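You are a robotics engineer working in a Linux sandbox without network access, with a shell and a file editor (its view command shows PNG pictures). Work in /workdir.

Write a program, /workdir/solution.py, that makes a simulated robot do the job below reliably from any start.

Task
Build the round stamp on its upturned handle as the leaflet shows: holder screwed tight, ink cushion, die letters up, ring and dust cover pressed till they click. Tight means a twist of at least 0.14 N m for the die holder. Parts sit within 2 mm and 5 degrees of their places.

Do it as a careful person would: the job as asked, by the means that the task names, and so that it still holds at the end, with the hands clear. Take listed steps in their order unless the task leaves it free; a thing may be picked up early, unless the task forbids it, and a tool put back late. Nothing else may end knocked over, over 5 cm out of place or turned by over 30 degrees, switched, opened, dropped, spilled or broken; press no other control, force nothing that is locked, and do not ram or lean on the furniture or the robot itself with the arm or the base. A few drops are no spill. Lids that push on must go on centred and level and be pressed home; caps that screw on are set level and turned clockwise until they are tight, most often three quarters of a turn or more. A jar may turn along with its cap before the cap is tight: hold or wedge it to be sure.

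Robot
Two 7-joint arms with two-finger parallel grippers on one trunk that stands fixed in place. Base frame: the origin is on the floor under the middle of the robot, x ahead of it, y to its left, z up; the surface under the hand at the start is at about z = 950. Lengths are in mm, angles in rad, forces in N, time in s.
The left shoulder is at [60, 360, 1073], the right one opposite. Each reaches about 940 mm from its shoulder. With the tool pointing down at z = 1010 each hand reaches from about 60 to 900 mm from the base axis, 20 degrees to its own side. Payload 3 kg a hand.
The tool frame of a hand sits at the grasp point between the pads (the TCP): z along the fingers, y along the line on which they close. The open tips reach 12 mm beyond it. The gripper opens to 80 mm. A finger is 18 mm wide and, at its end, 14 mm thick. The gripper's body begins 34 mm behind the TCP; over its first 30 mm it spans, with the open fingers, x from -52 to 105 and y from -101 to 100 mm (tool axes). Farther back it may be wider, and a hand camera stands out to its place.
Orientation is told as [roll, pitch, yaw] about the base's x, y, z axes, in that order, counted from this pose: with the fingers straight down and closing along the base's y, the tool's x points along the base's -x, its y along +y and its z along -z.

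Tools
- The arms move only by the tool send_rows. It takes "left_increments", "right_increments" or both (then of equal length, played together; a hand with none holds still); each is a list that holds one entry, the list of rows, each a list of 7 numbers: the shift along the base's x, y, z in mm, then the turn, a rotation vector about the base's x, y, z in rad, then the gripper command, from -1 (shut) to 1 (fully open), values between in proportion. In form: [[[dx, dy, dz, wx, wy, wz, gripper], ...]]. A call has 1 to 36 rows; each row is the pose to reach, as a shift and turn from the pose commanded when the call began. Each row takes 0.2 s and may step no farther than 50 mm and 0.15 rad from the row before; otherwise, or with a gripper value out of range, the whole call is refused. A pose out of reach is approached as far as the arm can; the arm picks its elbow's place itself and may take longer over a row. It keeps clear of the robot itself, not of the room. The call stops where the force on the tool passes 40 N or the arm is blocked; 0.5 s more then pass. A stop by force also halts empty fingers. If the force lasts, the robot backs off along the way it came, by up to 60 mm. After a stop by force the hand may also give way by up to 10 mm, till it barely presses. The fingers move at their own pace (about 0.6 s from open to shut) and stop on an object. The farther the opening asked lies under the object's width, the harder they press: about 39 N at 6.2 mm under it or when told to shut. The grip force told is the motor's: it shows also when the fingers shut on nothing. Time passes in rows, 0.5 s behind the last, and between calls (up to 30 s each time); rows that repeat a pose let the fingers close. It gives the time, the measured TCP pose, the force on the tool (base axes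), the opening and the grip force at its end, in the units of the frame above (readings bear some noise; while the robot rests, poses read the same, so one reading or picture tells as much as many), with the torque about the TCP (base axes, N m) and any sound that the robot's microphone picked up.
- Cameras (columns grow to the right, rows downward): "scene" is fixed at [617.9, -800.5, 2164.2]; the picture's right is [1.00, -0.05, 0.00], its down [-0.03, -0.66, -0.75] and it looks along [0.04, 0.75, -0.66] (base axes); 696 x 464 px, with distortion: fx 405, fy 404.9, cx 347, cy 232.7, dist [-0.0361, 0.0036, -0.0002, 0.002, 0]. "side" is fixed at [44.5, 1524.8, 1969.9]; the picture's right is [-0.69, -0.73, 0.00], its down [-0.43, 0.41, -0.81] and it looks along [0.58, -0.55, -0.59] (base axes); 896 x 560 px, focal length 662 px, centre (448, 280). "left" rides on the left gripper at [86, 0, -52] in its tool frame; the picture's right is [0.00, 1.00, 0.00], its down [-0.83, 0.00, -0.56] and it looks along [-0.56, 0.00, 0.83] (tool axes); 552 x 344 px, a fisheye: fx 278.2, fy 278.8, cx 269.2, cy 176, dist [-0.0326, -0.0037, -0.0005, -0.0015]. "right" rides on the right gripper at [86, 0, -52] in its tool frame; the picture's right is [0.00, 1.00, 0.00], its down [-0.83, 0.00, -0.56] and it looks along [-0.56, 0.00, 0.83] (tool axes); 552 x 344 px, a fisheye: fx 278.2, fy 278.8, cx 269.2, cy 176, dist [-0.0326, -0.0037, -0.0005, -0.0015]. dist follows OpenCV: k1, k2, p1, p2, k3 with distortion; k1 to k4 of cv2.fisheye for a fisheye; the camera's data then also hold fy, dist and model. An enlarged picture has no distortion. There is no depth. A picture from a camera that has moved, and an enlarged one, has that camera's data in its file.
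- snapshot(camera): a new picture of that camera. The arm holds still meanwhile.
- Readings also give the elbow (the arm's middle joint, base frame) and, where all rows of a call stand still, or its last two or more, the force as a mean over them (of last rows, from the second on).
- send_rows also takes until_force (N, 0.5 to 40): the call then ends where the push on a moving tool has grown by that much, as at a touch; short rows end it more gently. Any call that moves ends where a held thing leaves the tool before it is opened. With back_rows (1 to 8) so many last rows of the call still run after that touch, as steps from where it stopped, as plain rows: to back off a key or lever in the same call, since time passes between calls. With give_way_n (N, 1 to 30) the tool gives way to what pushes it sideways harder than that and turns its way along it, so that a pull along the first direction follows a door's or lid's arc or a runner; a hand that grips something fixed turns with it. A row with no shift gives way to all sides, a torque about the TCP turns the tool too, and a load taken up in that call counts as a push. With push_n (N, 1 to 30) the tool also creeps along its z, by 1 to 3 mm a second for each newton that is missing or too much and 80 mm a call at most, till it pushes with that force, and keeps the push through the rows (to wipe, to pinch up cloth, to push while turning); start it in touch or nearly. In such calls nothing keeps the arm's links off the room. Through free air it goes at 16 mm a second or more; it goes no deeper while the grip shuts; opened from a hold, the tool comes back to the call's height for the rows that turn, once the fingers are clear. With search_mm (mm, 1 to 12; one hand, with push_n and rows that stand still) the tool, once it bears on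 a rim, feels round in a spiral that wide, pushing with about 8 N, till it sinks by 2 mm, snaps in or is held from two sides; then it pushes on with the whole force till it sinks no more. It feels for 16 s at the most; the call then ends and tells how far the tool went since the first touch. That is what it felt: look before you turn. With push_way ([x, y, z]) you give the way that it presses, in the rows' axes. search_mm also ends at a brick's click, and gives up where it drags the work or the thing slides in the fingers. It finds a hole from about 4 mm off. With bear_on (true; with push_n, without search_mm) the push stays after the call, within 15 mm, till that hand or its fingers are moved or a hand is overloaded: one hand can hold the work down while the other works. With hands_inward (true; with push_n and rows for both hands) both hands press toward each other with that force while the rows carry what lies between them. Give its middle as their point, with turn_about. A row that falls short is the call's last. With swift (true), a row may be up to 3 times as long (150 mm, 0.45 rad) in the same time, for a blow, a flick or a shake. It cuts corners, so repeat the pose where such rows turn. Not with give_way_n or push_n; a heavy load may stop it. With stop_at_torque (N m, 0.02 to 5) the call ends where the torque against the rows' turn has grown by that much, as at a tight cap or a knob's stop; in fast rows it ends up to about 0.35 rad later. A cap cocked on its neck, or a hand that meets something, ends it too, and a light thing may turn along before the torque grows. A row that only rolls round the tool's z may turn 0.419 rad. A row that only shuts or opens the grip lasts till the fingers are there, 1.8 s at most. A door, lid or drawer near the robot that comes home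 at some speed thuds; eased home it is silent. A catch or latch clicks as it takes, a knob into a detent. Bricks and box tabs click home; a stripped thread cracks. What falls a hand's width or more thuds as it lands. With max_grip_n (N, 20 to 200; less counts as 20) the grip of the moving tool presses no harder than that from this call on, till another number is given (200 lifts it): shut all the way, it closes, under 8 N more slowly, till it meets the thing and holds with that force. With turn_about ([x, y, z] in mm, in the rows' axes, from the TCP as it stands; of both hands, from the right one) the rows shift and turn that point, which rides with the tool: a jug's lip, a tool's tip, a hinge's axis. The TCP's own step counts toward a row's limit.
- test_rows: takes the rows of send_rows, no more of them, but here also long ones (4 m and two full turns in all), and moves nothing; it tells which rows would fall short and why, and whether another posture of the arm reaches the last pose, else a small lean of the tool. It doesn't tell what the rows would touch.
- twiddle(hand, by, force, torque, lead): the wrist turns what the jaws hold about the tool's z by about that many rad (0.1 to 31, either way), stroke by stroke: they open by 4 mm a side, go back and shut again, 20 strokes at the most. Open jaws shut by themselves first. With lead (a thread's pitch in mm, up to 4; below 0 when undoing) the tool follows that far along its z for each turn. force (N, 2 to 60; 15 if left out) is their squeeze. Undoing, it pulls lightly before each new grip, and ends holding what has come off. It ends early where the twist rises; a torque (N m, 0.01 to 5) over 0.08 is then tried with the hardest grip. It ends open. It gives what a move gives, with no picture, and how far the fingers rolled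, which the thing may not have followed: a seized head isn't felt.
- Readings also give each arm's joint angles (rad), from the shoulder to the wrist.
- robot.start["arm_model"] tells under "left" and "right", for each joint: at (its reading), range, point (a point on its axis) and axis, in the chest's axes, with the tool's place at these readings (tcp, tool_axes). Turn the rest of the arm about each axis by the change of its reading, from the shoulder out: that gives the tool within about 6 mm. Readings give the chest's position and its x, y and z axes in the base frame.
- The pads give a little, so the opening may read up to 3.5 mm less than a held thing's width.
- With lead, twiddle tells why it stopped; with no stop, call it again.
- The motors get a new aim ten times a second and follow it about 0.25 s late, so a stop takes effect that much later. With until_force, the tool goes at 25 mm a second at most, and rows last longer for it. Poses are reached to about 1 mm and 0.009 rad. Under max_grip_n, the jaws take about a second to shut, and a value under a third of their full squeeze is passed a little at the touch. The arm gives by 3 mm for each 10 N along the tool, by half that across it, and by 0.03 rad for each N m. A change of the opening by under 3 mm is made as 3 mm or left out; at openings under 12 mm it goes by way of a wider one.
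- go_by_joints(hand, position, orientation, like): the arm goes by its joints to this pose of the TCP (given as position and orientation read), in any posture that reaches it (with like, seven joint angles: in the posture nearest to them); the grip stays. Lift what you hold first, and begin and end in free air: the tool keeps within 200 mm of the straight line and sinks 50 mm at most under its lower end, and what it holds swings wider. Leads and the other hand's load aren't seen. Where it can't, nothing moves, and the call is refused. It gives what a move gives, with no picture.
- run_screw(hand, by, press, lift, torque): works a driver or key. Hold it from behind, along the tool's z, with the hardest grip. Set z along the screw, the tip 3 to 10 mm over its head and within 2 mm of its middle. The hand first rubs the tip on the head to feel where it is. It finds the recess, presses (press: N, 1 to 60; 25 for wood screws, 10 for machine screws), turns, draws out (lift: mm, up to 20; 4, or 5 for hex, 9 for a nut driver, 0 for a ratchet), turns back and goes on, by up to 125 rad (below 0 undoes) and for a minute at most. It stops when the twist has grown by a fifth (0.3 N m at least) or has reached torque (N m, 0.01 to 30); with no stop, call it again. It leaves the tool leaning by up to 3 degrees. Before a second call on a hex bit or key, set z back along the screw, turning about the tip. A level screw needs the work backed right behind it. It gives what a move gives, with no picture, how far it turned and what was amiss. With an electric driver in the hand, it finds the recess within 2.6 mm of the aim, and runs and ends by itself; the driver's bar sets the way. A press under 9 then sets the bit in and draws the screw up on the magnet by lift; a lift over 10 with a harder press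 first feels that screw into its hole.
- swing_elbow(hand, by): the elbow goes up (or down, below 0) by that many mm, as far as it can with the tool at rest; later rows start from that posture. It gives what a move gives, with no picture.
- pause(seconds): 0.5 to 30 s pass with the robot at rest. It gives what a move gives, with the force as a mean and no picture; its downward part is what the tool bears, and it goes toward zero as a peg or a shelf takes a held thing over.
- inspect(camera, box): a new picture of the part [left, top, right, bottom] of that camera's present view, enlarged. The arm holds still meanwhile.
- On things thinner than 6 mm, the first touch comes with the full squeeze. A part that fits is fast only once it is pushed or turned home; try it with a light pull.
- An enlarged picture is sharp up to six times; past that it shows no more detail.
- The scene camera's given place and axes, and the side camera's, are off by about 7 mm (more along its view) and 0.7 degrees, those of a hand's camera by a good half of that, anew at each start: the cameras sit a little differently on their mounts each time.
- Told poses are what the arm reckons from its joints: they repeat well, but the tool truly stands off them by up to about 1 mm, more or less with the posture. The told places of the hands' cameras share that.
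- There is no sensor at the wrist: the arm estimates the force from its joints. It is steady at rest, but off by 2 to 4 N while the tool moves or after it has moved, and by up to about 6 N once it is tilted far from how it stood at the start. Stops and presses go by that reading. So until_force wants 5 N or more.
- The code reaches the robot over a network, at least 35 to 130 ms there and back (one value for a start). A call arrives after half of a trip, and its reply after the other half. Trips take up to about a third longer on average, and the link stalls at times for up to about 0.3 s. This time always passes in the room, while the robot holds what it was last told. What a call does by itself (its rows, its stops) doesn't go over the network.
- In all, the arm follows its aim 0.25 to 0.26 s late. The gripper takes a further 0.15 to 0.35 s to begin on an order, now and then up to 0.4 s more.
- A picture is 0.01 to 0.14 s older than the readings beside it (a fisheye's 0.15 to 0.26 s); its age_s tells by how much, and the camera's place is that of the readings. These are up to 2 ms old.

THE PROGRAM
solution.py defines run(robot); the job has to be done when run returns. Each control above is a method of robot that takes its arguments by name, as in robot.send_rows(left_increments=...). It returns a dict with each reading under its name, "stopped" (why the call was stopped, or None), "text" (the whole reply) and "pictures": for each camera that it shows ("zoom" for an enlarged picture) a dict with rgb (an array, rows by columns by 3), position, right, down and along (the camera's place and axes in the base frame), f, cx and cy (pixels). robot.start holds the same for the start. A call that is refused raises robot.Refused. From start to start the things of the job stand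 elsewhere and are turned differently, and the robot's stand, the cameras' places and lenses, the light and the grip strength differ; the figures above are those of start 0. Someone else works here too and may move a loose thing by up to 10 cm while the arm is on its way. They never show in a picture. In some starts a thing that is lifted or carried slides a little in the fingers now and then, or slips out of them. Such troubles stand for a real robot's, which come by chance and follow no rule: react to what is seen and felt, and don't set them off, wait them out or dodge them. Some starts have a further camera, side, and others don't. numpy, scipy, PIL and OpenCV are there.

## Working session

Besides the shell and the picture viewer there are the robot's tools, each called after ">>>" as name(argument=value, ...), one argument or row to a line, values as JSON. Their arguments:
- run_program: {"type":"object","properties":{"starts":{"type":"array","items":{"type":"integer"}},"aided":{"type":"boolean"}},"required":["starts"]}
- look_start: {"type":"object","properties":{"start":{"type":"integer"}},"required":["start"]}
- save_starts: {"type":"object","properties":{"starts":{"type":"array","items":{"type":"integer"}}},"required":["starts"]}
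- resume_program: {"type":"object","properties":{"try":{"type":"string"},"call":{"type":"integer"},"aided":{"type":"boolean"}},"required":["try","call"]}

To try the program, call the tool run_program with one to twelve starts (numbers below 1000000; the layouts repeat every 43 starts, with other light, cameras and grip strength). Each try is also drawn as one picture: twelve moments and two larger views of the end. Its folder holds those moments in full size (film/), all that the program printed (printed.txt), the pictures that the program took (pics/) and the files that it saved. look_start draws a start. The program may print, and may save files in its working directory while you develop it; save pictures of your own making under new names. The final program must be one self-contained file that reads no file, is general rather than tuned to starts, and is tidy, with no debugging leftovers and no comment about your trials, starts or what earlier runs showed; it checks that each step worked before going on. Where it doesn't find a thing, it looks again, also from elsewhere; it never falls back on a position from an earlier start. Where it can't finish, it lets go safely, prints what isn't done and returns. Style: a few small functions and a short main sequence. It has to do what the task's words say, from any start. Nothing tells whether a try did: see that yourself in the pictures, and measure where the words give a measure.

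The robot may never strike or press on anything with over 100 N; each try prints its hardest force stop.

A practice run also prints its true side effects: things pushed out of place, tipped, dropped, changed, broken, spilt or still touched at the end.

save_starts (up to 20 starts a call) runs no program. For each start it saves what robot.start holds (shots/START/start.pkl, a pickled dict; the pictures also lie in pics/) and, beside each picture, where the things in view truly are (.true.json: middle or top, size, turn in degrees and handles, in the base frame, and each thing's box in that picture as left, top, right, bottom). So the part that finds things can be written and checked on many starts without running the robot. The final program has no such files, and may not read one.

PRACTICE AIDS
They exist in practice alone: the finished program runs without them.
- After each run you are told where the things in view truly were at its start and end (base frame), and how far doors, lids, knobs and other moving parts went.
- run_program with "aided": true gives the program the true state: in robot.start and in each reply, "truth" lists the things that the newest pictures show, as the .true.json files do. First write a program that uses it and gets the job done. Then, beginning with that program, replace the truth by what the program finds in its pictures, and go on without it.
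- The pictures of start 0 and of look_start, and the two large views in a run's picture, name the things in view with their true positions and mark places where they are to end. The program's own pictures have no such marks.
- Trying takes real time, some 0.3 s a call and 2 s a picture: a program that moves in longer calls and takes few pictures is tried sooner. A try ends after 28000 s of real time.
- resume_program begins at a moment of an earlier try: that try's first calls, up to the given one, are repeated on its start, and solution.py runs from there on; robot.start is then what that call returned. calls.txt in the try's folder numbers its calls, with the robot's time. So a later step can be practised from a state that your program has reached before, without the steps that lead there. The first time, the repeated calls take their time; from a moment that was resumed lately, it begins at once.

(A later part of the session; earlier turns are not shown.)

```bash
cd /workdir; for s in 15 7 10 13 37; do grep -B9 " wring " runs/032_start$s/log.txt | grep -E "send (4|6) p|wring|send 6 push" | sed -E 's/ +/ /g; s/yaw=[^ ]*//; s/STOP.*/STOP/' | cut -c1-120; echo; done; grep -h "stroke" runs/032_start{7,10,13,15}/log.txt | awk '{print $NF}' | tr '\n' ' '
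```

```text
 261.8 l send 6 push_=30 p [ 350. -53. 1028.4]  F [-4. 5.9 30.1] Tz -0.1 w 43.3 
 263.2 l send 4 p [ 351. -55. 1028.6]  F [-1.8 -0.2 33.9] Tz 0.17 w 43.3 
 264.6 l send 4 p [ 350.8 -54.9 1028.5]  F [-3.3 2.5 37.3] Tz 0.15 w 43.3 
 266.1 l send 4 p [ 351.8 -55.5 1028.6]  F [ 0.8 -2.7 33.4] Tz 0.11 w 43.3 
 267.5 l send 4 p [ 351.3 -57.1 1028.4]  F [-0.5 -3.3 33.9] Tz 0.07 w 43.3 
 269.1 l send 4 p [ 349.5 -58.2 1028.5]  F [-1. 1. 3.4] Tz -0.08 w 43.3 STOP
 269.1 l wring False handle [350.0, -58.0, 982.0] -118.0 holder [350.0, -58.0, 1016.0] -103.0 rel 15.0
 279.2 l send 6 push_=30 p [ 350.3 -59.1 1028.8]  F [-3.2 7. 31.5] Tz 0.01 w 43.3 
 280.6 l send 4 p [ 350.9 -61.1 1028.5]  F [-2.2 1.9 31.7] Tz 0.15 w 43.3 
 282.0 l send 4 p [ 351.4 -61.8 1028.5]  F [ 0.8 -0.1 34.2] Tz 0.07 w 43.3 
 283.4 l send 4 p [ 352. -63. 1028.3]  F [ 1.7 -3. 35. ] Tz 0.18 w 43.3 
 284.7 l send 4 p [ 351.2 -64.3 1028.6]  F [ 1.5 -6.4 34.9] Tz 0.21 w 43.3 
 286.1 l send 4 p [ 350.2 -64.7 1028.8]  F [-2.5 -6.7 37.4] Tz 0.11 w 43.3 
 286.1 l wring True handle [351.0, -65.0, 982.0] 132.0 holder [351.0, -65.0, 1017.0] 146.0 rel 14.0

 440.8 l send 6 push_=30 p [ 401.9 -58.8 1029.6]  F [-3.6 8.8 29.8] Tz 0.12 w 42.6 
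 442.3 l send 4 p [ 402.5 -61.4 1029.4]  F [-1.9 2.3 32.3] Tz 0.36 w 42.6 
 443.7 l send 4 p [ 402.4 -61.9 1029.2]  F [-0.3 -0.1 33.4] Tz 0.23 w 42.6 
 445.1 l send 4 p [ 403.2 -62.8 1028.9]  F [-0.3 -2.3 35.7] Tz 0.19 w 42.6 
 446.5 l send 4 p [ 402.7 -63.8 1028.8]  F [-0.2 -4.6 35.6] Tz 0.12 w 42.6 
 447.9 l send 4 p [ 401.3 -65.1 1029.2]  F [-2.8 -6.4 37.7] Tz 0.29 w 42.6 
 447.9 l wring True handle [401.0, -65.0, 982.0] -12.0 holder [401.0, -65.0, 1016.0] -16.0 rel 356.0

 728.9 r send 6 push_=30 p [ 403.5 -56.8 1029.2]  F [-5.9 -6.4 31.2] Tz 0.09 w 42.5 
 730.2 r send 4 p [ 405.4 -55.1 1029.3]  F [ 0.1 0.4 31.3] Tz 0.18 w 42.5 
 731.6 r send 4 p [ 405.9 -55.3 1029. ]  F [ 2.1 -2.3 35. ] Tz 0.2 w 42.5 
 733.2 r send 4 p [ 406.5 -56.3 1028.6]  F [ 4.2 -1.7 34.9] Tz 0.15 w 42.9 
 734.6 r send 4 p [ 406.1 -56.4 1028.6]  F [ 0.5 -1.5 35.2] Tz 0.21 w 42.9 
 734.6 r wring True handle [407.0, -57.0, 982.0] 43.0 holder [407.0, -57.0, 1016.0] 80.0 rel 37.0

 947.8 r send 6 push_=30 p [ 363.7 -49.9 1030.8]  F [-4.7 -5.8 30.3] Tz -0.15 w 42.6 
 949.2 r send 4 p [ 364.9 -47.6 1030.7]  F [ 0.9 0.9 31.3] Tz -0.22 w 42.6 
 950.6 r send 4 p [ 365.2 -47.4 1030.4]  F [ 1.5 0.6 33.2] Tz -0.16 w 42.6 
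 952.0 r send 4 p [ 365.5 -47.5 1030.1]  F [-0.4 -0.1 37.2] Tz 0.21 w 42.6 
 953.4 r send 4 p [ 366.1 -48.3 1029.8]  F [ 1.6 -1.3 33.5] Tz 0.08 w 42.6 
 954.7 r send 4 p [ 365.6 -47.6 1029.4]  F [-0.7 -1. 34.9] Tz 0.29 w 42.6 
 956.1 r send 4 p [ 365.8 -47.7 1029.3]  F [ 0.1 1.4 34.5] Tz 0.32 w 42.6 
 957.5 r send 4 p [ 366.9 -46.7 1029.3]  F [ 2. 1.5 36.6] Tz 0.03 w 42.6 
 957.5 r wring True handle [367.0, -46.0, 982.0] 153.0 holder [367.0, -46.0, 1016.0] -118.0 rel 89.0

2053.9 r send 6 push_=30 p [ 326.3 -32.5 1031.1]  F [-0.2 -8. 29.8] Tz 0.25 w 42.6 
2055.3 r send 4 p [ 327.2 -31.1 1031.2]  F [ 2.5 -1.3 35.1] Tz 0.44 w 42.6 
2056.7 r send 4 p [ 327.6 -31.2 1030.9]  F [ 4.3 0.8 33.2] Tz 0.48 w 42.6 
2058.1 r send 4 p [ 327.9 -31.1 1030.6]  F [ 1.2 -2.1 35. ] Tz 0.29 w 42.6 
2059.4 r send 4 p [ 328.4 -30.9 1030.5]  F [ 2.8 -1.6 36.2] Tz 0.28 w 42.6 
2059.4 r wring True handle [329.0, -32.0, 982.0] -26.0 holder [329.0, -32.0, 1016.0] -113.0 rel 273.0

0.0 93.0 188.0 281.0 16.0 3.0 3.0 3.0 3.0 1.0 1.0 45.0 137.0 229.0 321.0 57.0 44.0 44.0 44.0 44.0 44.0 43.0 42.0 43.0 43.0 43.0 42.0 42.0 41.0 42.0 41.0 41.0 41.0 41.0 89.0 181.0 272.0 4.0 100.0 99.0 98.0 99.0 99.0 98.0 98.0 97.0 98.0 98.0 96.0 97.0 96.0 95.0 95.0 94.0 95.0 95.0 94.0 94.0 94.0 94.0 94.0 94.0 94.0 94.0 94.0 94.0 94.0 93.0 93.0 20.0 116.0 207.0 300.0 31.0 22.0 
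```

```bash
cd /workdir; grep -E "stroke|before|wring" runs/032_start37/log.txt | awk '{print $NF}' | tr '\n' ' '; echo; grep -B8 -A8 "before handle" runs/032_start37/log.txt | cut -c1-180
```

```text
267.0 272.0 6.0 96.0 188.0 282.0 278.0 278.0 277.0 276.0 276.0 276.0 276.0 275.0 275.0 276.0 276.0 275.0 275.0 275.0 275.0 275.0 275.0 276.0 276.0 275.0 275.0 275.0 274.0 275.0 275.0 274.0 275.0 274.0 274.0 274.0 275.0 275.0 275.0 274.0 275.0 274.0 275.0 274.0 274.0 275.0 275.0 274.0 275.0 275.0 275.0 274.0 274.0 274.0 274.0 274.0 274.0 275.0 274.0 274.0 274.0 274.0 274.0 274.0 274.0 273.0 274.0 274.0 274.0 273.0 273.0 274.0 273.0 274.0 273.0 273.0 273.0 273.0 273.0 273.0 273.0 273.0 
 191.7 r #40 look die holder share [0.8] at=[583.48 -12.84 960.3 ] d=[-1.02 -0.51  2.5 ] tilt=0.0 err=[0.48 0.16 1.55] ttilt=0
 196.9 r   send 14 until=6 p [583.8 -12.6 986.5] yaw=2.10 F [-0.5 -2.1  3.7] Tz 0.11 w 60.0  
 202.3 r grip die holder [583.2 -12.6 986.7] lean [0.01 0.  ] yaw=2.09 w 42.8 F [-0.7 -0.9  3. ] 
 206.6 r #41 hold die holder share [0.85] off=[0.22 0.01 0.32] z=[-0.  0. -1.] w=42.8 err=[0.18 0.45 1.13] ttilt=1 
 206.6 r #42 look handle share [0.87] at=[318.6  -51.92 950.58] d=[-1.24 -1.04  0.58] tilt=0.0 err=[-0.4   0.08  0.58] ttilt=0
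 213.3 r   send 17 until=6 p [ 319.3  -52.  1036.6] yaw=1.70 F [ 1.6 -1.2  1.5] Tz 0.05 w 42.8 STOP row 16  
 214.7 r   send 5 until=7 p [ 319.4  -51.8 1036.6] yaw=1.70 F [ 1.9 -1.6  1.1] Tz -0.04 w 42.8 STOP row 4 ( 
 214.7 r lower True (59, array([ 0.8 ,  0.03, 59.4 ]))
 214.7 r before handle [319.0, -52.0, 982.0] 151.0 holder [319.0, -52.0, 1021.0] 58.0 rel 267.0
 218.9 r   send 18 push_=15 p [ 320.   -51.6 1035.9] yaw=0.14 F [-0.3 -2.5 16.2] Tz 0.01 w 42.8  
 222.7 r   back from [ 319.5  -52.3 1036.2]
 227.4 r #44 look die holder share [0.85] at=[ 318.7   -52.85 1009.37] d=[-0.7  -0.97  4.8 ] tilt=0.0 err=[-0.3   0.15  0.62] ttilt=0
 235.0 r   send 15 until=6 p [ 317.9  -52.9 1036.4] yaw=4.04 F [2.2 0.4 2.7] Tz -0.01 w 58.7  
 237.0 r grip die holder [ 317.8  -52.8 1036.4] lean [0. 0.] yaw=4.04 w 42.8 F [2.2 0.4 2.7] 
 238.8 r   send 6 push_=30 p [ 318.4  -52.4 1035.9] yaw=4.04 F [-1.  -5.3 29.6] Tz -0.08 w 42.8  
 242.6 r   send 12 push_=30 p [ 319.2  -51.7 1033.5] yaw=-0.66 F [-2.6 -6.  30.5] Tz 0.01 w 42.6  
 242.6 r stroke handle [319.0, -52.0, 982.0] 150.0 holder [319.0, -52.0, 1020.0] 62.0 rel 272.0
```

```bash
cd /workdir && wc -l src/*.py && cat src/a_head.py src/b_parts.py src/c_vision.py
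```

```text
   96 src/a_head.py
   93 src/b_parts.py
  151 src/c_vision.py
  185 src/d_hand.py
  155 src/e_room.py
   94 src/f_plan.py
  285 src/g_job.py
 1059 total
"""Builds the round stamp on its upturned handle. Lengths are in mm, angles in rad, forces in N."""
import re
from contextlib import suppress
from dataclasses import dataclass
from itertools import product
from operator import itemgetter

import cv2
import numpy as np
from scipy import ndimage
from scipy.spatial import cKDTree
from scipy.spatial.transform import Rotation

X, Y, UP = np.eye(3)
FINGERS_DOWN = np.diag([-1.0, 1.0, -1.0])
TIP = 12.8  # how far the finger tips reach beyond the TCP
COUNTER = 950.0
CEILING = COUNTER + 300  # the hands pass over everything at this height
first = itemgetter(0)


class Stuck(Exception):
    """A step that did not work."""


# ---------------------------------------------------------------- geometry

def length(v):
    return np.linalg.norm(v, axis=-1)


def unit(v):
    return v / np.maximum(length(v), 1e-9)[..., None]


def turn(vector):
    return Rotation.from_rotvec(vector).as_matrix()


def turn_vector(matrix):
    return Rotation.from_matrix(matrix).as_rotvec()


def angle(a, b):
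    return np.arctan2(length(np.cross(a, b)), np.dot(a, b))


def swing(a, b):
    """The shortest turn that takes direction a to direction b, as a rotation vector."""
    axis = np.cross(a, b)
    return angle(a, b) * (unit(axis) if length(axis) > 1e-6 else X)


def cylindrical(r, z, around):
    return np.stack(np.broadcast_arrays(r * np.cos(around), r * np.sin(around), z), -1)


def level_grid(span, step):
    steps = np.arange(-int(span / step), int(span / step) + 1) * step
    return np.array(list(product(steps, steps, [0.0])))


@dataclass
class Pose:
    """A point and three axes (the columns). A part's point is the middle of its foot, its z points to its top."""
    at: np.ndarray
    axes: np.ndarray

    @staticmethod
    def standing(at, up=UP):
        return Pose(np.array(at, float), turn(swing(UP, up)))

    @staticmethod
    def of_tool(at, yaw, lean=(0, 0, 0)):
        return Pose(np.array(at, float), turn(lean) @ turn(UP * yaw) @ FINGERS_DOWN)

    @property
    def z(self):
        return self.axes[:, 2]

    def __call__(self, points):
        return self.at + np.asarray(points) @ self.axes.T

    def __mul__(self, other):
        return Pose(self(other.at), self.axes @ other.axes)

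    def __add__(self, shift):
        return Pose(self.at + shift, self.axes)

    def inverse(self):
        return Pose(-self.at @ self.axes, self.axes.T)


ORIGIN = Pose.standing([0, 0, 0])


# ---------------------------------------------------------------- the parts

UPRIGHT = np.array([cylindrical(np.sin(tilt), np.cos(tilt), 2 * np.pi * k / count)
                    for tilt, count in ((0, 1), (0.17, 6), (0.34, 12)) for k in range(count)])
TOPPLED = cylindrical(0.98, -0.19, np.arange(24) * np.pi / 12)


class Part:
    """A turned part.

    tone: its brightness, redness and blueness beside the counter's.
    lands, seat: how high over the stamp's foot its own foot is when it is set on, and when it is home.
    width, tips: how wide it is in a grip from the top, and how high over its foot the finger tips then end.
    profile: (radius, height, sharp corner), from the middle of the foot round to the top.
    fallen: the ways that its axis may point after a fall.
    """

    def __init__(self, name, tone, lands, seat, width, tips, profile, fallen=-UPRIGHT, soft=False, clear=False):
        self.name, self.tone, self.lands, self.seat, self.width, self.tips = name, tone, lands, seat, width, tips
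        self.fallen, self.soft, self.clear = fallen, soft, clear
        self.least_share = 0.5 if clear else 0.62  # how much of its outline a close picture has to show
        self.corners, self.sharp = np.array(profile, float)[:, :2], np.array(profile)[:, 2] > 0
        self.radius, self.height = self.corners.max(0)
        self.middle = UP * self.height / 2
        sides = np.roll(self.corners, -1, 0) - self.corners
        self.normals = unit(sides[:, ::-1] * [1, -1])
        solid = np.zeros((700, 300), np.uint8)
        cv2.fillPoly(solid, [np.int32(self.corners * 10 + [0, 10])], 1)
        self.solid = cv2.erode(solid, np.ones((5, 5))) > 0
        self.rims = np.array([(k, a) for k, (r, _) in enumerate(self.corners)
                              for a in np.linspace(0, 2 * np.pi, int(r * 2.5), endpoint=False)])
        self.walls = np.array([(k, *(self.corners[k] + side * t)) for k, side in enumerate(sides)
                               for n in [int(length(side) / 2)] for t in (np.arange(n) + 0.5) / max(n, 1)])

    def facing(self, side, points, eye):
        radial = unit(points * [1, 1, 0])
        normal = radial * self.normals[side, :1] + UP * self.normals[side, 1:]
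        return (normal * (eye - points)).sum(1) > 0

    def in_sight(self, points, eye):
        march = points[:, None] + unit(eye - points)[:, None] * np.arange(0.8, 66, 1.3)[:, None]
        r, z = np.hypot(march[..., 0], march[..., 1]), march[..., 2]
        return ~self.solid[np.clip(z * 10 + 10, 0, 699).astype(int), np.minimum(r * 10, 299).astype(int)].any(1)

    def outline(self, eye):
        """Points, directions and weights of the edges seen from the eye, all in the part's own frame."""
        k, around = self.rims[:, 0].astype(int), self.rims[:, 1]
        rim = cylindrical(*self.corners[k].T, around)
        before, after = self.facing(k - 1, rim, eye), self.facing(k, rim, eye)
        weights = np.where(before != after, 1.0, 0.5 * (before & self.sharp[k]))
        k, r, z = np.tile(self.walls, (2, 1)).T
        out, up = self.normals[k.astype(int)].T
        grazing = (out * r - up * (eye[2] - z)) / (out * np.hypot(*eye[:2]) + 1e-9)
        flank = np.arctan2(eye[1], eye[0]) + np.arccos(np.clip(grazing, -1, 1)) * np.repeat([1, -1], len(self.walls))
        points = np.vstack([rim, cylindrical(r, z, flank)])
        directions = np.vstack([cylindrical(1, 0, around + np.pi / 2), cylindrical(-up, out, flank)])
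        weights = np.r_[weights, abs(grazing) < 0.97]
        keep = np.flatnonzero(weights)
        weights[keep] *= self.in_sight(points[keep], eye)
        if self.clear:
            weights[:len(rim)] = np.maximum(weights[:len(rim)], 0.25 * self.sharp[self.rims[:, 0].astype(int)])
        keep = weights > 0
        return points[keep], directions[keep], weights[keep]

    def centred(self, middle, up):
        return Pose.standing(middle - up * self.height / 2, up)

    def resting(self, place, up=UP):
        """The part's pose when it rests on a place with its axis along up."""
        lift = -(self.corners @ [-length(up[:2]), up[2]]).min()
        return Pose.standing(place + UP * lift - up * [1, 1, 0] * self.height / 2, up)


HANDLE = Part('handle', (-0.86, 0.41, -0.25), 0, 0, 30, 42, [
    (0, 0, 0), (22, 0, 0), (22.7, 1, 0), (22.7, 14, 0), (18.9, 21, 0), (12.3, 28, 0), (11.1, 40, 0), (14.7, 50, 0),
    (15, 54, 1), (4, 54, 1), (4, 63, 0), (3, 64, 1), (0, 64, 0)], fallen=TOPPLED)
HOLDER = Part('die holder', (-1.45, -0.06, 0.08), 59, 54, 44, 13.5, [
    (4.2, 0, 1), (20, 0, 0), (27, 2, 1), (27, 12.2, 1), (22, 12.2, 1), (22, 23.8, 1), (21.3, 24.5, 1),
    (20.2, 24.5, 1), (19.5, 23.6, 1), (19.5, 13, 1), (0, 13, 0), (0, 11, 0), (4.2, 11, 0)])
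CUSHION = Part('ink cushion', (-0.66, 0.24, 0.88), 76, 67, 38, 2.5, [
    (0, 0, 0), (18.6, 0, 1), (19, 0.4, 0), (19, 6.6, 1), (18.6, 7, 0), (0, 7, 0)], fallen=UPRIGHT, soft=True)
DIE = Part('rubber die', (-0.57, 0.72, -0.16), 76.5, 74, 38, 1.4, [
    (0, 0, 0), (18.6, 0, 1), (19, 0.4, 0), (19, 4.1, 1), (17, 4.1, 1), (17, 7.8, 0), (16.4, 8.6, 1), (15.1, 8.6, 1),
    (0, 8.5, 0)], soft=True)
RING = Part('retaining ring', (-0.76, -0.34, 0.59), 67.5, 66.2, 49, 5.8, [
    (22.8, 0, 1), (27, 0, 1), (27, 3.9, 1), (24.5, 3.9, 1), (24.5, 14, 1), (23.8, 14.8, 1), (17.5, 14.8, 1),
    (17.5, 13, 1), (22.2, 13, 0), (22.2, 0.6, 0)])
COVER = Part('dust cover', (-0.14, -0.07, 0.06), 71.5, 70, 54, 7.5, [
    (25.6, 0, 0), (27, 0, 1), (27, 16.8, 1), (26, 17.8, 1), (0, 17.8, 0), (0, 15.8, 0), (24.8, 15.8, 1),
    (24.8, 0.9, 1)], clear=True)
PARTS = (HANDLE, HOLDER, CUSHION, DIE, RING, COVER)


# ---------------------------------------------------------------- fitting outlines to pictures

CAMERA = Pose(np.array([86.0, 0, -52]), np.array([[0, 1, 0], [-0.8275, 0, -0.5615], [-0.5615, 0, 0.8275]]).T)
PAD_EDGES = [((8.6, 49.5, -4.5), (8.6, 49.5, 7)), ((-8, 48.1, -5.8), (7, 48.1, -5.8)),
             ((8.6, 41, 9.7), (8.6, 48.5, 9.7)), ((-9, 41, -5.45), (-9, 47, -5.45)),
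             ((8.75, 54.4, -4.5), (8.75, 54.4, 6)), ((-8.8, 40.05, -5), (-8.8, 40.05, 0.5))]
FREE = np.array([1e-3, 1e-3, 1e-3, 1, 1, 1])  # how firmly a fit keeps to its first guess: three shifts, three turns
LEVEL = np.array([1e-3, 1e-3, 1e-3, 1e7, 1e7, 1])
PINCHED = np.array([1e-3, 1e-3, 1e-3, 1e5, 1, 1e3])
MOUNTED = np.array([1e-2, 1e-2, 1e-2, 2e4, 2e4, 2e4])


def sample(image, pixels):
    flat = pixels.reshape(len(pixels), -1, 2).astype(np.float32)
    values = cv2.remap(image, flat, None, cv2.INTER_LINEAR, borderMode=cv2.BORDER_REPLICATE)
    return values.reshape(*pixels.shape[:-1], -1)


class View:
    """An enlarged picture from a hand's camera, with the poses of that camera and of the tool."""

    def __init__(self, picture, tool, mount, opening):
        self.tool, self.camera, self.opening, self.eye = tool, tool * mount, opening, tool(mount.at)
        self.f, self.centre = picture['f'], np.array([picture['cx'], picture['cy']])
        self.lens = np.array([[self.f, 0, self.centre[0]], [0, self.f, self.centre[1]], [0, 0, 1]])
        self.log = np.log(picture['rgb'].astype(np.float32) + 20)
        self.size = np.array(self.log.shape[1::-1])
        self.fields = {}

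    def project(self, points):
        seen = (points - self.eye) @ self.camera.axes
        return self.centre + self.f * seen[..., :2] / np.maximum(seen[..., 2:], 1e-3)

    def shows(self, points):
        """Which points lie in the picture and are not hidden by the hand."""
        pixels = self.project(points)
        shown = ((pixels > 2) & (pixels < self.size - 3)).all(-1)
        eye, points = self.tool.inverse()(self.eye), self.tool.inverse()(points)
        for x in (-10, 0, 10) if self.opening else ():
            share = (x - eye[0]) / (points[..., 0] - eye[0] - 1e-9)
            _, y, z = np.moveaxis(eye + share[..., None] * (points - eye), -1, 0)
            beside = abs(y) - self.opening / 2
            hand = (z < -28) | ((z < TIP + 1) & (beside > -1.5) & (beside < 16 - np.minimum(z, 0)))
            shown &= ~(hand & (share > 0) & (share < 1.03))
        return shown

    def trace(self, outline, pose):
        """The outline's points in sight, their directions, their weights and their normals in the picture."""
        points, directions, weights = outline(pose.inverse()(self.eye))
        shown = self.shows(pose(points))
        points, directions = pose(points[shown]), directions[shown] @ pose.axes.T
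        normals = unit(self.project(points + 0.1 * directions) - self.project(points))[:, ::-1] * [1, -1]
        return points, directions, weights[shown], normals

    def edge_field(self, blur):
        """The direction of the edge at each pixel, as cosine and sine of its double, faded where there is none."""
        blur = 0.8 * 1.35 ** round(np.log(max(blur / 0.8, 1)) / 0.3)
        if blur not in self.fields:
            smooth = cv2.GaussianBlur(self.log, (0, 0), blur)
            doubled = ((cv2.Sobel(smooth, -1, 1, 0) + 1j * cv2.Sobel(smooth, -1, 0, 1)) ** 2).sum(2) * (blur / 8) ** 2
            doubled /= abs(doubled) + 0.02 ** 2
            self.fields[blur] = cv2.GaussianBlur(np.dstack([doubled.real, doubled.imag]), (0, 0), blur)
        return self.fields[blur]

    def edges_near(self, pixels, normals, reach, blur):
        """How far along each normal the best edge lies, in pixels, and how clear it is (0 to 1)."""
        steps = np.arange(-int(reach + 3 * blur), int(reach + 3 * blur) + 1)
        along = normals[:, ::-1] * [1, -1]
        grid = (pixels[:, None, None] + normals[:, None, None] * steps[:, None, None]
                + along[:, None, None] * (np.arange(-2, 3) * blur)[:, None])
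        slope = blur * length(ndimage.gaussian_filter1d(sample(self.log, grid).mean(2), blur, 1, order=1))
        left, middle, right = slope[:, :-2], slope[:, 1:-1], slope[:, 2:]
        offset = steps[1:-1] + 0.5 * (right - left) / np.maximum(2 * middle - left - right, 1e-6)
        clear = (middle >= left) * (middle > right) * middle ** 2 / (middle ** 2 + 0.03 ** 2)
        best = (clear * middle ** 0.3 * np.exp(-np.minimum(abs(offset) / reach, 9) ** 2)).argmax(1)[:, None]
        return np.take_along_axis(offset, best, 1)[:, 0], np.take_along_axis(clear, best, 1)[:, 0]


def edge_match(outline, pose, view, shifts, grain):
    """How well the picture's edges follow the outline (up to 1), for each shift of the pose."""
    points, _, weights, normals = view.trace(outline, pose)
    if len(points) < 20:
        return np.zeros(len(shifts))
    some = np.linspace(0, len(points) - 1, 110 if len(shifts) < 5000 else 50).astype(int)
    doubled = (normals[some] @ [1, 1j]) ** 2 * weights[some] / weights[some].sum()
    field = view.edge_field(0.4 * grain * view.f / ((points.mean(0) - view.eye) @ view.camera.z))
    rays, steps = (np.float32(view.lens @ view.camera.axes.T @ v.T) for v in (points[some] - view.eye, shifts))
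    u, v, depth = rays[:, :, None] + steps[:, None]
    seen = cv2.remap(field, u / depth, v / depth, cv2.INTER_LINEAR)
    return np.float32(doubled.real) @ seen[..., 0] + np.float32(doubled.imag) @ seen[..., 1]


def refine(outline, pose, views, stiffness, reaches=(2.5, 2, 1.5, 1.2, 1, 0.8, 0.6, 0.5)):
    """Moves a pose till its outline lies on the pictures' edges. Gives the share of the outline found and the pose."""
    start = pose
    for reach in reaches:
        rows, errors, weights, found, total = [], [], [], 0, 0
        for view in views:
            points, directions, weight, normals = view.trace(outline, pose)
            if len(points) < 20:
                continue
            across, pixels = unit(np.cross(points - view.eye, directions)), view.project(points)
            scale = ((view.project(points + across) - pixels) * normals).sum(1)
            per_mm = np.median(abs(scale))
            span = max(reach * per_mm, 1.2)
            offset, clear = view.edges_near(pixels, normals, span, max(0.9, 0.16 * per_mm))
            agree = clear * np.exp(-np.minimum(abs(offset) / span, 9) ** 2)
            rows.append(np.hstack([across, np.cross(points - pose.at, across)]))
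            errors.append(np.where(agree > 1e-6, offset / scale, 0))
            weights.append(weight * agree * min(per_mm / 3, 1) ** 2)
            found, total = found + weight @ agree, total + weight.sum()
        if not rows:
            return 0.0, pose
        rows, errors, weights = np.vstack(rows), np.concatenate(errors), np.concatenate(weights)
        drift = np.r_[pose.at - start.at, turn_vector(pose.axes @ start.axes.T)]
        step = np.linalg.solve((rows.T * weights) @ rows + np.diag(stiffness),
                               (rows.T * weights) @ errors - stiffness * drift)
        pose = Pose(pose.at + step[:3], turn(step[3:]) @ pose.axes)
    return found / total, pose


def best_matches(outline, guesses, shifts, views, grain):
    """Each guess at the shift where the pictures' edges follow it best, with that match; the best come first."""
    matches = [np.mean([edge_match(outline, guess, view, shifts, grain) for view in views], 0) for guess in guesses]
    return sorted(((match.max(), guess + shifts[match.argmax()]) for match, guess in zip(matches, guesses)),
                  key=first, reverse=True)


def fit(outline, guesses, shifts, view, stiffness):
    """Tries each guess at each shift and refines the best. Gives the share of the outline found and the pose."""
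    starts = best_matches(outline, guesses, shifts, [view], 1)[:3]
    return max((refine(outline, start, [view], stiffness) for _, start in starts), key=first)


def pad_outline(_eye):
    """The straight edges of the two open fingers, in the frame of a camera that sits as it should."""
    ends = CAMERA.inverse()(np.vstack([PAD_EDGES, np.multiply(PAD_EDGES, [1, -1, 1])]))
    lines = [np.linspace(a, b, int(2 * length(b - a))) for a, b in ends]
    points = np.vstack(lines)
    return points, np.vstack([unit(np.gradient(line, axis=0)) for line in lines]), np.ones(len(points))


def camera_mount(picture):
    """How the camera truly sits on its hand, from an enlarged picture of the open fingers."""
    view = View(picture, ORIGIN, CAMERA, 0)
    shifts = np.vstack([level_grid(12, 0.85) + UP * depth for depth in np.arange(-20, 20.1, 1.25)]) @ CAMERA.axes.T
    _, guess = best_matches(pad_outline, [CAMERA], shifts, [view], 1)[0]
    share, seen = refine(pad_outline, guess, [view], MOUNTED, (1, 0.8, 0.6, 0.5, 0.4, 0.4))
    return share, CAMERA * seen.inverse() * CAMERA
```

```bash
cd /workdir && cat src/d_hand.py src/e_room.py
```

```text
# ---------------------------------------------------------------- the hands

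class Hand:
    """One arm with its gripper and its camera. load is the part that it carries, held that part's pose in the tool."""

    def __init__(self, robot, side):
        self.robot, self.side, self.reading = robot, side, robot.start
        self.outward = Y if side == 'left' else -Y
        self.shoulder = np.add(robot.start['chest position'], robot.start['arm_model'][side]['point'][1])
        self.home = Pose.of_tool(X * 300 + self.outward * 400 + UP * (CEILING + 35), -self.outward[1] * np.pi / 2)
        self.opening, self.mount, self.load, self.held, self.clicked, self.misses = 80, None, None, None, False, []

    def read(self, name):
        return np.array(self.reading[f'{self.side}_{name}'], float)

    @property
    def pose(self):
        turned = Rotation.from_euler('xyz', self.read('orientation'))
        return Pose(self.read('position'), turned.as_matrix() @ FINGERS_DOWN)

    def middle_yaw(self, at):
        """The yaw at which the wrist stands in the middle of its range when the tool is at this place."""
        away = at - self.shoulder
        return np.arctan2(away[1], away[0]) - 0.82 * self.outward[1]

    def attitude(self, pose):
        """A tool pose's lean (a level rotation vector) and its yaw within the wrist's range."""
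        lean = swing(-UP, pose.z)
        ahead = -turn(-lean) @ pose.axes[:, 0]
        middle = self.middle_yaw(pose.at)
        return lean, middle + (np.arctan2(ahead[1], ahead[0]) - middle + np.pi) % (2 * np.pi) - np.pi

    def between(self, start, goal, step=40):
        """Poses along a straight move, with the wrist turning the way that it can."""
        a, b = (np.r_[pose.at, *self.attitude(pose)] for pose in (start, goal))
        count = int(max(length((b - a)[:3]) / step, length((b - a)[3:]) / 0.13)) + 1
        return [Pose.of_tool(c[:3], c[6], c[3:6]) for c in np.linspace(a, b, count + 1)[1:]]

    def rise(self):
        return self.pose + UP * (self.home.at[2] - self.pose.at[2])

    def rolled(self, by, step=0.4):
        """Poses along a turn round the tool's own axis, anticlockwise as seen from behind."""
        here = self.pose
        return [here * Pose(np.zeros(3), turn(-UP * a)) for a in np.linspace(0, by, int(abs(by) / step) + 2)[1:]]

    def level(self, at):
        """The tool pose that points inward, level, with the camera below."""
        return Pose.of_tool(at, -self.outward[1] * np.pi / 2, -self.outward[1] * X * np.pi / 2)

    def holding(self, place, yaw=None):
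        """The tool pose that rests the load on a place: upright if it is held by its top, else as it is held."""
        axes = Pose.of_tool(place, self.middle_yaw(place) if yaw is None else yaw).axes
        if self.held.z[2] < -0.5:
            axes = turn(swing(axes @ self.held.z, UP)) @ axes
        return Pose(self.load.resting(place, axes @ self.held.z).at - axes @ self.held.at, axes)

    def send(self, poses, **options):
        """Plays the poses as rows. Tells why the call was stopped, if it was."""
        here = self.pose
        rows = [np.r_[pose.at - here.at, turn_vector(pose.axes @ here.axes.T), self.opening / 40 - 1].tolist()
                for pose in poses]
        try:
            self.reading = self.robot.send_rows(**{f'{self.side}_increments': [rows]}, **options)
        except self.robot.Refused as refusal:
            raise Stuck(f'the {self.side} hand refused a move: {refusal}') from None
        self.clicked |= bool(re.search('heard.*(snap|click)', self.reading['text']))
        if self.load and self.read('grip_width') < self.load.width - 9:
            part, self.load = self.load, None
            raise Stuck(f'the {part.name} is not in the fingers')
        return self.reading['stopped']

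    def play(self, poses, **options):
        """Plays any number of poses and rests at the last. Tells whether it was stopped on the way."""
        calls = np.array_split(np.array(poses + poses[-1:] * 2), len(poses) // 22 + 1)
        return any(self.send(some, **options) for some in calls)

    def move(self, *goals):
        if self.play([pose for leg in zip((self.pose, *goals), goals) for pose in self.between(*leg)]):
            raise Stuck(f'the {self.side} hand was stopped: {self.reading["stopped"]}')
        if length(self.pose.at - goals[-1].at) > 12:
            raise Stuck(f'the {self.side} hand did not get there')

    def move_exactly(self, goal):
        for _ in range(3):
            self.move(goal)
            if length((self.pose.at - goal.at) * [1, 1, 0.4]) < 0.4:
                break

    def draw_back(self, by):
        self.move(self.pose + -by * self.pose.z)

    def feel(self, goal, step=1.5):
        """Moves slowly toward the goal. Tells whether it met something; it goes on once after a first touch."""
        return all(self.play(self.between(self.pose, goal, step), until_force=force) for force in (6, 7))

    def push(self, force, poses):
        return self.send(poses, push_n=force, push_way=[0, 0, -1])

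    def unload(self):
        for _ in range(4):
            if self.read('ft_force')[2] > 5:
                self.send([self.pose + UP * 0.33 * (self.read('ft_force')[2] - 1)] * 2)

    def set_opening(self, opening):
        self.opening = opening
        self.send([self.pose] * 5)

    def shut_on(self, part, width):
        self.set_opening(0)
        if not width - 9 < self.read('grip_width') < width + 2:
            self.set_opening(width + 16)
            raise Stuck(f'the fingers did not get a proper hold of the {part.name}')

    def pick(self, part, pose, grip, width):
        """From a hand's breadth before a grip, closes in on a part and takes hold of it."""
        if self.feel(grip, 3) and length(self.pose.at - grip.at) > 2.5:
            raise Stuck(f'the fingers met something beside the {part.name}')
        self.move_exactly(grip)
        self.shut_on(part, width)
        self.load, self.held = part, grip.inverse() * pose

    def release(self):
        self.unload()
        self.load = None
        self.set_opening(min(self.read('grip_width') + 16, 80))

    def enlarge(self, box):
        return self.robot.inspect(camera=self.side, box=[int(edge) for edge in box])['pictures']['zoom']

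    def picture(self, point, radius):
        """An enlarged picture of what lies within the radius of a point."""
        lens = self.robot.start['pictures'][self.side]
        seen = (self.pose * (self.mount or CAMERA)).inverse()(point)
        middle = [lens['cx'], lens['cy']] + lens['f'] * angle(seen, UP) * unit(seen[:2])
        half, size = max(lens['f'] * np.arctan(radius / length(seen)), 46), np.array(lens['rgb'].shape[1::-1])
        middle = np.clip(middle, 0, size)
        return self.enlarge(np.r_[np.maximum(middle - half, 0), np.minimum(middle + half, size)])

    def view(self, picture, tool=None):
        return View(picture, tool or self.pose, self.mount, self.read('grip_width'))

    def calibrate(self):
        """Finds how the camera sits from the open fingers, over other ground if they are not made out at first."""
        for _ in range(4):
            share, self.mount = camera_mount(self.picture(self.pose(UP * 3), 72))
            if share > 0.75:
                return
            self.mount = None
            self.move(self.pose + (X - self.outward) * 30)
        raise Stuck(f'the {self.side} camera does not make out its fingers')

    def look_for(self, part, guess, *rests):
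        """The pose of a part that is about where it is guessed to be; rests are ways that it may lie if not level."""
        middle = guess(part.middle)
        view = self.view(self.picture(middle, max(part.radius, part.height / 2) + 20))
        shifts = np.vstack([level_grid(12, 1) + unit(middle - view.eye) * depth for depth in (-8, -4, 0, 4, 8)])
        fits = [fit(part.outline, [part.centred(middle, up) for up in ups], shifts, view, FREE if rests else LEVEL)
                for ups in rests or [[UP]]]
        share, pose = max(fits, key=first)
        level = refine(part.outline, part.centred(pose(part.middle), UP * np.sign(pose.z[2])), [view], LEVEL)
        share, pose = max((share - 0.03, pose), level, key=first)
        if share < part.least_share:
            self.misses.append((part, middle))
            raise Stuck(f'the {part.name} is not where it was')
        return pose

    def check_hold(self):
        """Sees how the load really sits in the fingers, which squash it if it is soft."""
        part, middle = self.load, self.held(self.load.middle)
        view = self.view(self.picture(self.pose(middle), max(part.radius, part.height / 2) + 14), ORIGIN)
        squash = np.clip((view.opening + 1.3) / part.width, 0.95, 1) if part.soft else 1

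        def outline(eye):
            points, directions, weights = part.outline(eye)
            return points * [1, squash, 1], directions, weights

        tilts = np.arctan2(*self.held.z[::2]) + np.arange(-3, 4) * 0.13
        guesses = [Pose(middle * [1, 0, 1], turn(Y * tilt)) * Pose.standing(-part.middle) for tilt in tilts]
        share, held = fit(outline, guesses, level_grid(9, 0.75)[:, [0, 2, 1]], view, PINCHED)
        if share < part.least_share - 0.1:
            raise Stuck(f'the {part.name} is not made out in the fingers')
        self.held = held


# ---------------------------------------------------------------- surveying the counter from above

TONES = np.array([[1 / 3, 1, 0], [1 / 3, -1, -1], [1 / 3, 0, 1]])


def slopes(view, blur=0.8):
    smooth = cv2.GaussianBlur(view.log, (0, 0), blur)
    return length(np.dstack([cv2.Sobel(smooth, -1, 1, 0), cv2.Sobel(smooth, -1, 0, 1)])) / 8


def texture(view):
    """A picture's fine detail and its power (four layers), with the hand blanked out, and the ray of each pixel."""
    v, u = np.indices(view.log.shape[:2])
    rays = np.dstack([u, v, np.ones_like(u)]) @ np.linalg.inv(view.lens).T @ view.camera.axes.T
    free = cv2.erode(np.uint8(view.shows(view.eye + 400 * rays)), np.ones((13, 13)))
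    detail = (cv2.GaussianBlur(view.log, (0, 0), 0.7) - cv2.GaussianBlur(view.log, (0, 0), 4)) * free[..., None]
    return np.dstack([detail, cv2.blur((detail ** 2).sum(2), (5, 5))]), rays


def edge_points(view, others):
    """Where the edges in a picture lie in space: at the height at which the other pictures show them alike."""
    own, rays = texture(view)
    edge = np.nonzero((slopes(view) > 0.7 * cv2.dilate(slopes(view), np.ones((9, 9)))) & (own[..., 3] > 0.001))
    drops = 1 / np.linspace(1 / (view.eye[2] - COUNTER + 35), 1 / (view.eye[2] - CEILING), 110)
    costs = np.zeros((len(drops), len(edge[0])), np.float32)
    for other in others:
        detail, _ = texture(other)
        for k, drop in enumerate(drops):
            through = np.eye(3) - np.outer(view.eye - other.eye, UP) / drop
            warp = other.lens @ other.camera.axes.T @ through @ view.camera.axes @ np.linalg.inv(view.lens)
            seen = cv2.warpPerspective(detail, warp, own.shape[1::-1], flags=cv2.INTER_LINEAR | cv2.WARP_INVERSE_MAP)
            unlike = cv2.blur(cv2.transform((seen - own) ** 2, np.array([[1.0, 1, 1, 0]])), (5, 5))
            costs[k] += (unlike[edge] + 0.003) / (seen[..., 3][edge] + own[..., 3][edge] + 0.003) / len(others)
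    best, levels = costs.argmin(0).clip(1, len(drops) - 2), np.arange(len(drops))
    before, cost, after = np.take_along_axis(costs, best + np.c_[[-1, 0, 1]], 0)
    rival = np.where(abs(np.int8(levels)[:, None] - np.int8(best)) > 5, costs, 9).min(0)
    sure = (cost < 0.3) & (rival > 1.5 * cost + 0.08) & (cost <= np.minimum(before, after))
    level = best + 0.5 * (before - after) / np.maximum(before + after - 2 * cost, 1e-6)
    return (view.eye - rays[edge] * (np.interp(level, levels, drops) / rays[edge][:, 2])[:, None])[sure]


def map_edges(stations):
    """The edge points on which the pictures from two opposite corners of a station agree."""
    found = [edge_points(views[k], views[:k] + views[k + 1:]) for views in stations for k in (0, 2)]
    return np.vstack([points[cKDTree(np.vstack(found[:i] + found[i + 1:])).query(points, 6)[0][:, -1] < 5]
                      for i, points in enumerate(found)])


def colour_match(part, view, ground):
    """How like the part's each pixel's colour is, beside that of some places on the bare counter."""
    counter = np.median(sample(view.log, view.project(ground[view.shows(ground)])[None])[0], 0)
    tone = (cv2.GaussianBlur(view.log, (0, 0), 1) - counter) @ TONES
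    spread = np.r_[0.25 - 0.2 * part.tone[0], np.full(2, 0.05 + 0.15 * np.hypot(*part.tone[1:]))]
    return np.float32(np.exp(-0.5 * length((tone - part.tone) / spread) ** 2))


def peaks(image, count):
    """The flat indices of an image's highest peaks."""
    return np.argsort(-(image * (image == ndimage.maximum_filter(image, 7))).ravel())[:count]


def sightings(part, views, ground, doubted, foot, ups):
    """The likeliest places of a part that rests at about a height, its axis along one of ups.

    Each comes as its score, the credit for its colour and for lying clear of doubted places, and its pose.
    """
    below, wide = np.r_[views[0].eye[:2], foot], level_grid(300, 4)
    grid = (below + wide + part.middle).reshape(151, 151, 3)
    shown = np.array([view.shows(grid) for view in views])
    colours = [sample(colour_match(part, view, ground), view.project(grid))[..., 0] for view in views]
    trust = 0.6 ** (doubted.query(grid, 3, distance_upper_bound=50)[0] < 50).sum(2)
    likeness = ndimage.gaussian_filter((shown * colours).sum(0) / np.maximum(shown.sum(0), 3), part.radius / 7)
    credit = np.minimum(3.5 * likeness, 1) * trust
    rims = np.reshape([edge_match(part.outline, part.resting(below), view, wide, 5) for view in views], shown.shape)
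    for peak in {*peaks(likeness * trust, 3), *peaks((rims * shown).sum(0) * credit, 4)}:
        if credit.flat[peak] > 0.3:
            guesses = [part.resting(below + wide[peak] + UP * higher, up) for higher in (-10, 0, 10) for up in ups]
            match, pose = best_matches(part.outline, guesses, level_grid(20, 2), views, 4)[0]
            yield match * credit.flat[peak], credit.flat[peak], pose


def locate(part, stations, ground, doubted, rests):
    """The pose of a part on which all views agree best, if any."""
    views, found = sum(stations, []), [(0.36, None)]
    shifts = np.vstack([level_grid(10, 2) + UP * z for z in range(-9, 10, 3)])
    seen = [one for some, rest in product(stations, rests) for one in sightings(part, some, ground, doubted, *rest)]
    for score, credit, guess in sorted(seen, key=first, reverse=True)[:6]:
        if score > 0.75 * max(found, key=first)[0]:
            showing = [view for view in views if view.shows(guess(part.middle))] or views
            guesses = [part.centred(guess(part.middle), turn(swing(UP, guess.z)) @ up) for up in UPRIGHT[:7]]
            _, pose = best_matches(part.outline, guesses, shifts, showing, 4)[0]
            _, pose = refine(part.outline, pose, showing, FREE, (4, 3, 2.5, 2, 2))
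            match, _ = best_matches(part.outline, [pose], np.zeros((1, 3)), showing, 3)[0]
            found.append((credit * match * len(showing) / (len(showing) + 1), pose))
    return max(found, key=first)[1]


def bare_counter(views):
    """Places on the counter, and how far round each of them it is bare."""
    grid = (level_grid(400, 4) + [550, 0, COUNTER]).reshape(201, 201, 3)
    shown = np.array([view.shows(grid) for view in views])
    rough = [sample(cv2.dilate(slopes(view, 1.6), np.ones((5, 5))), view.project(grid))[..., 0] for view in views]
    patches, _ = ndimage.label((shown & np.less(rough, 0.032)).sum(0) > 0.2 * shown.sum(0))
    counter = ndimage.binary_erosion(patches == np.bincount(patches[patches > 0]).argmax())
    return grid.reshape(-1, 3), 4 * ndimage.distance_transform_edt(counter).ravel()


def extent(part, pose):
    """How far a part reaches sideways and upward from its middle."""
    lying, standing = length(pose.z[:2]), abs(pose.z[2])
    return part.radius * standing + part.height / 2 * lying, part.radius * lying + part.height / 2 * standing


class Room:
    """What a survey showed: the parts' poses, the other things as columns on the counter, and the bare places."""

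    def __init__(self, stations, sought, misses):
        """sought: for each part, the heights at which it may rest, each with the ways that its axis may point.

        misses: the parts and places where a close look found nothing.
        """
        self.places, self.bare = bare_counter(sum(stations, []))
        self.poses, tops = {}, map_edges(stations) - UP * 4
        tall = tops[tops[:, 2] > COUNTER + 105] * [1, 1, 0] + UP * (COUNTER + 35)
        for part, rests in sought.items():
            taken = [np.r_[pose.at[:2], COUNTER + 5] for pose in self.poses.values()]
            doubted = cKDTree(np.vstack([tall, *taken, *[at for its, at in misses if its is part][1:]]))
            if pose := locate(part, stations, self.places[self.bare > 8], doubted, rests):
                self.poses[part] = pose
        for part, pose in self.poses.items():
            away = tops - pose(part.middle)
            wide, high = extent(part, pose)
            tops = tops[(length(away[:, :2]) > wide + 12) | (away[:, 2] > high + 20)]
        tops = np.unique(np.round(tops / 4) * 4, axis=0)
        columns = np.vstack([tops - UP * down for down in range(0, 300, 12)])
        self.columns = cKDTree(columns[columns[:, 2] > COUNTER])

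    def distance(self, points, but):
        """How far points are from the counter and from all that stands on it but one part."""
        distance = np.minimum(self.columns.query(points, distance_upper_bound=150)[0], points[..., 2] - COUNTER)
        for part, pose in self.poses.items():
            if part is not but:
                away, (wide, high) = points - pose(part.middle), extent(part, pose)
                gap = np.hypot(np.maximum(length(away[..., :2]) - wide, 0), np.maximum(away[..., 2] - high, 0))
                distance = np.minimum(distance, gap)
        return distance

    def free_place(self, near):
        """A bare place on the counter near a point, with room for a hand beside the other parts."""
        room = self.bare
        for part, pose in self.poses.items():
            room = np.minimum(room, length((self.places - pose.at)[:, :2]) - 70 - 30 * (part is HANDLE))
        return self.places[np.argmax(np.minimum(room, 100) - 0.1 * length(self.places - near))]
```

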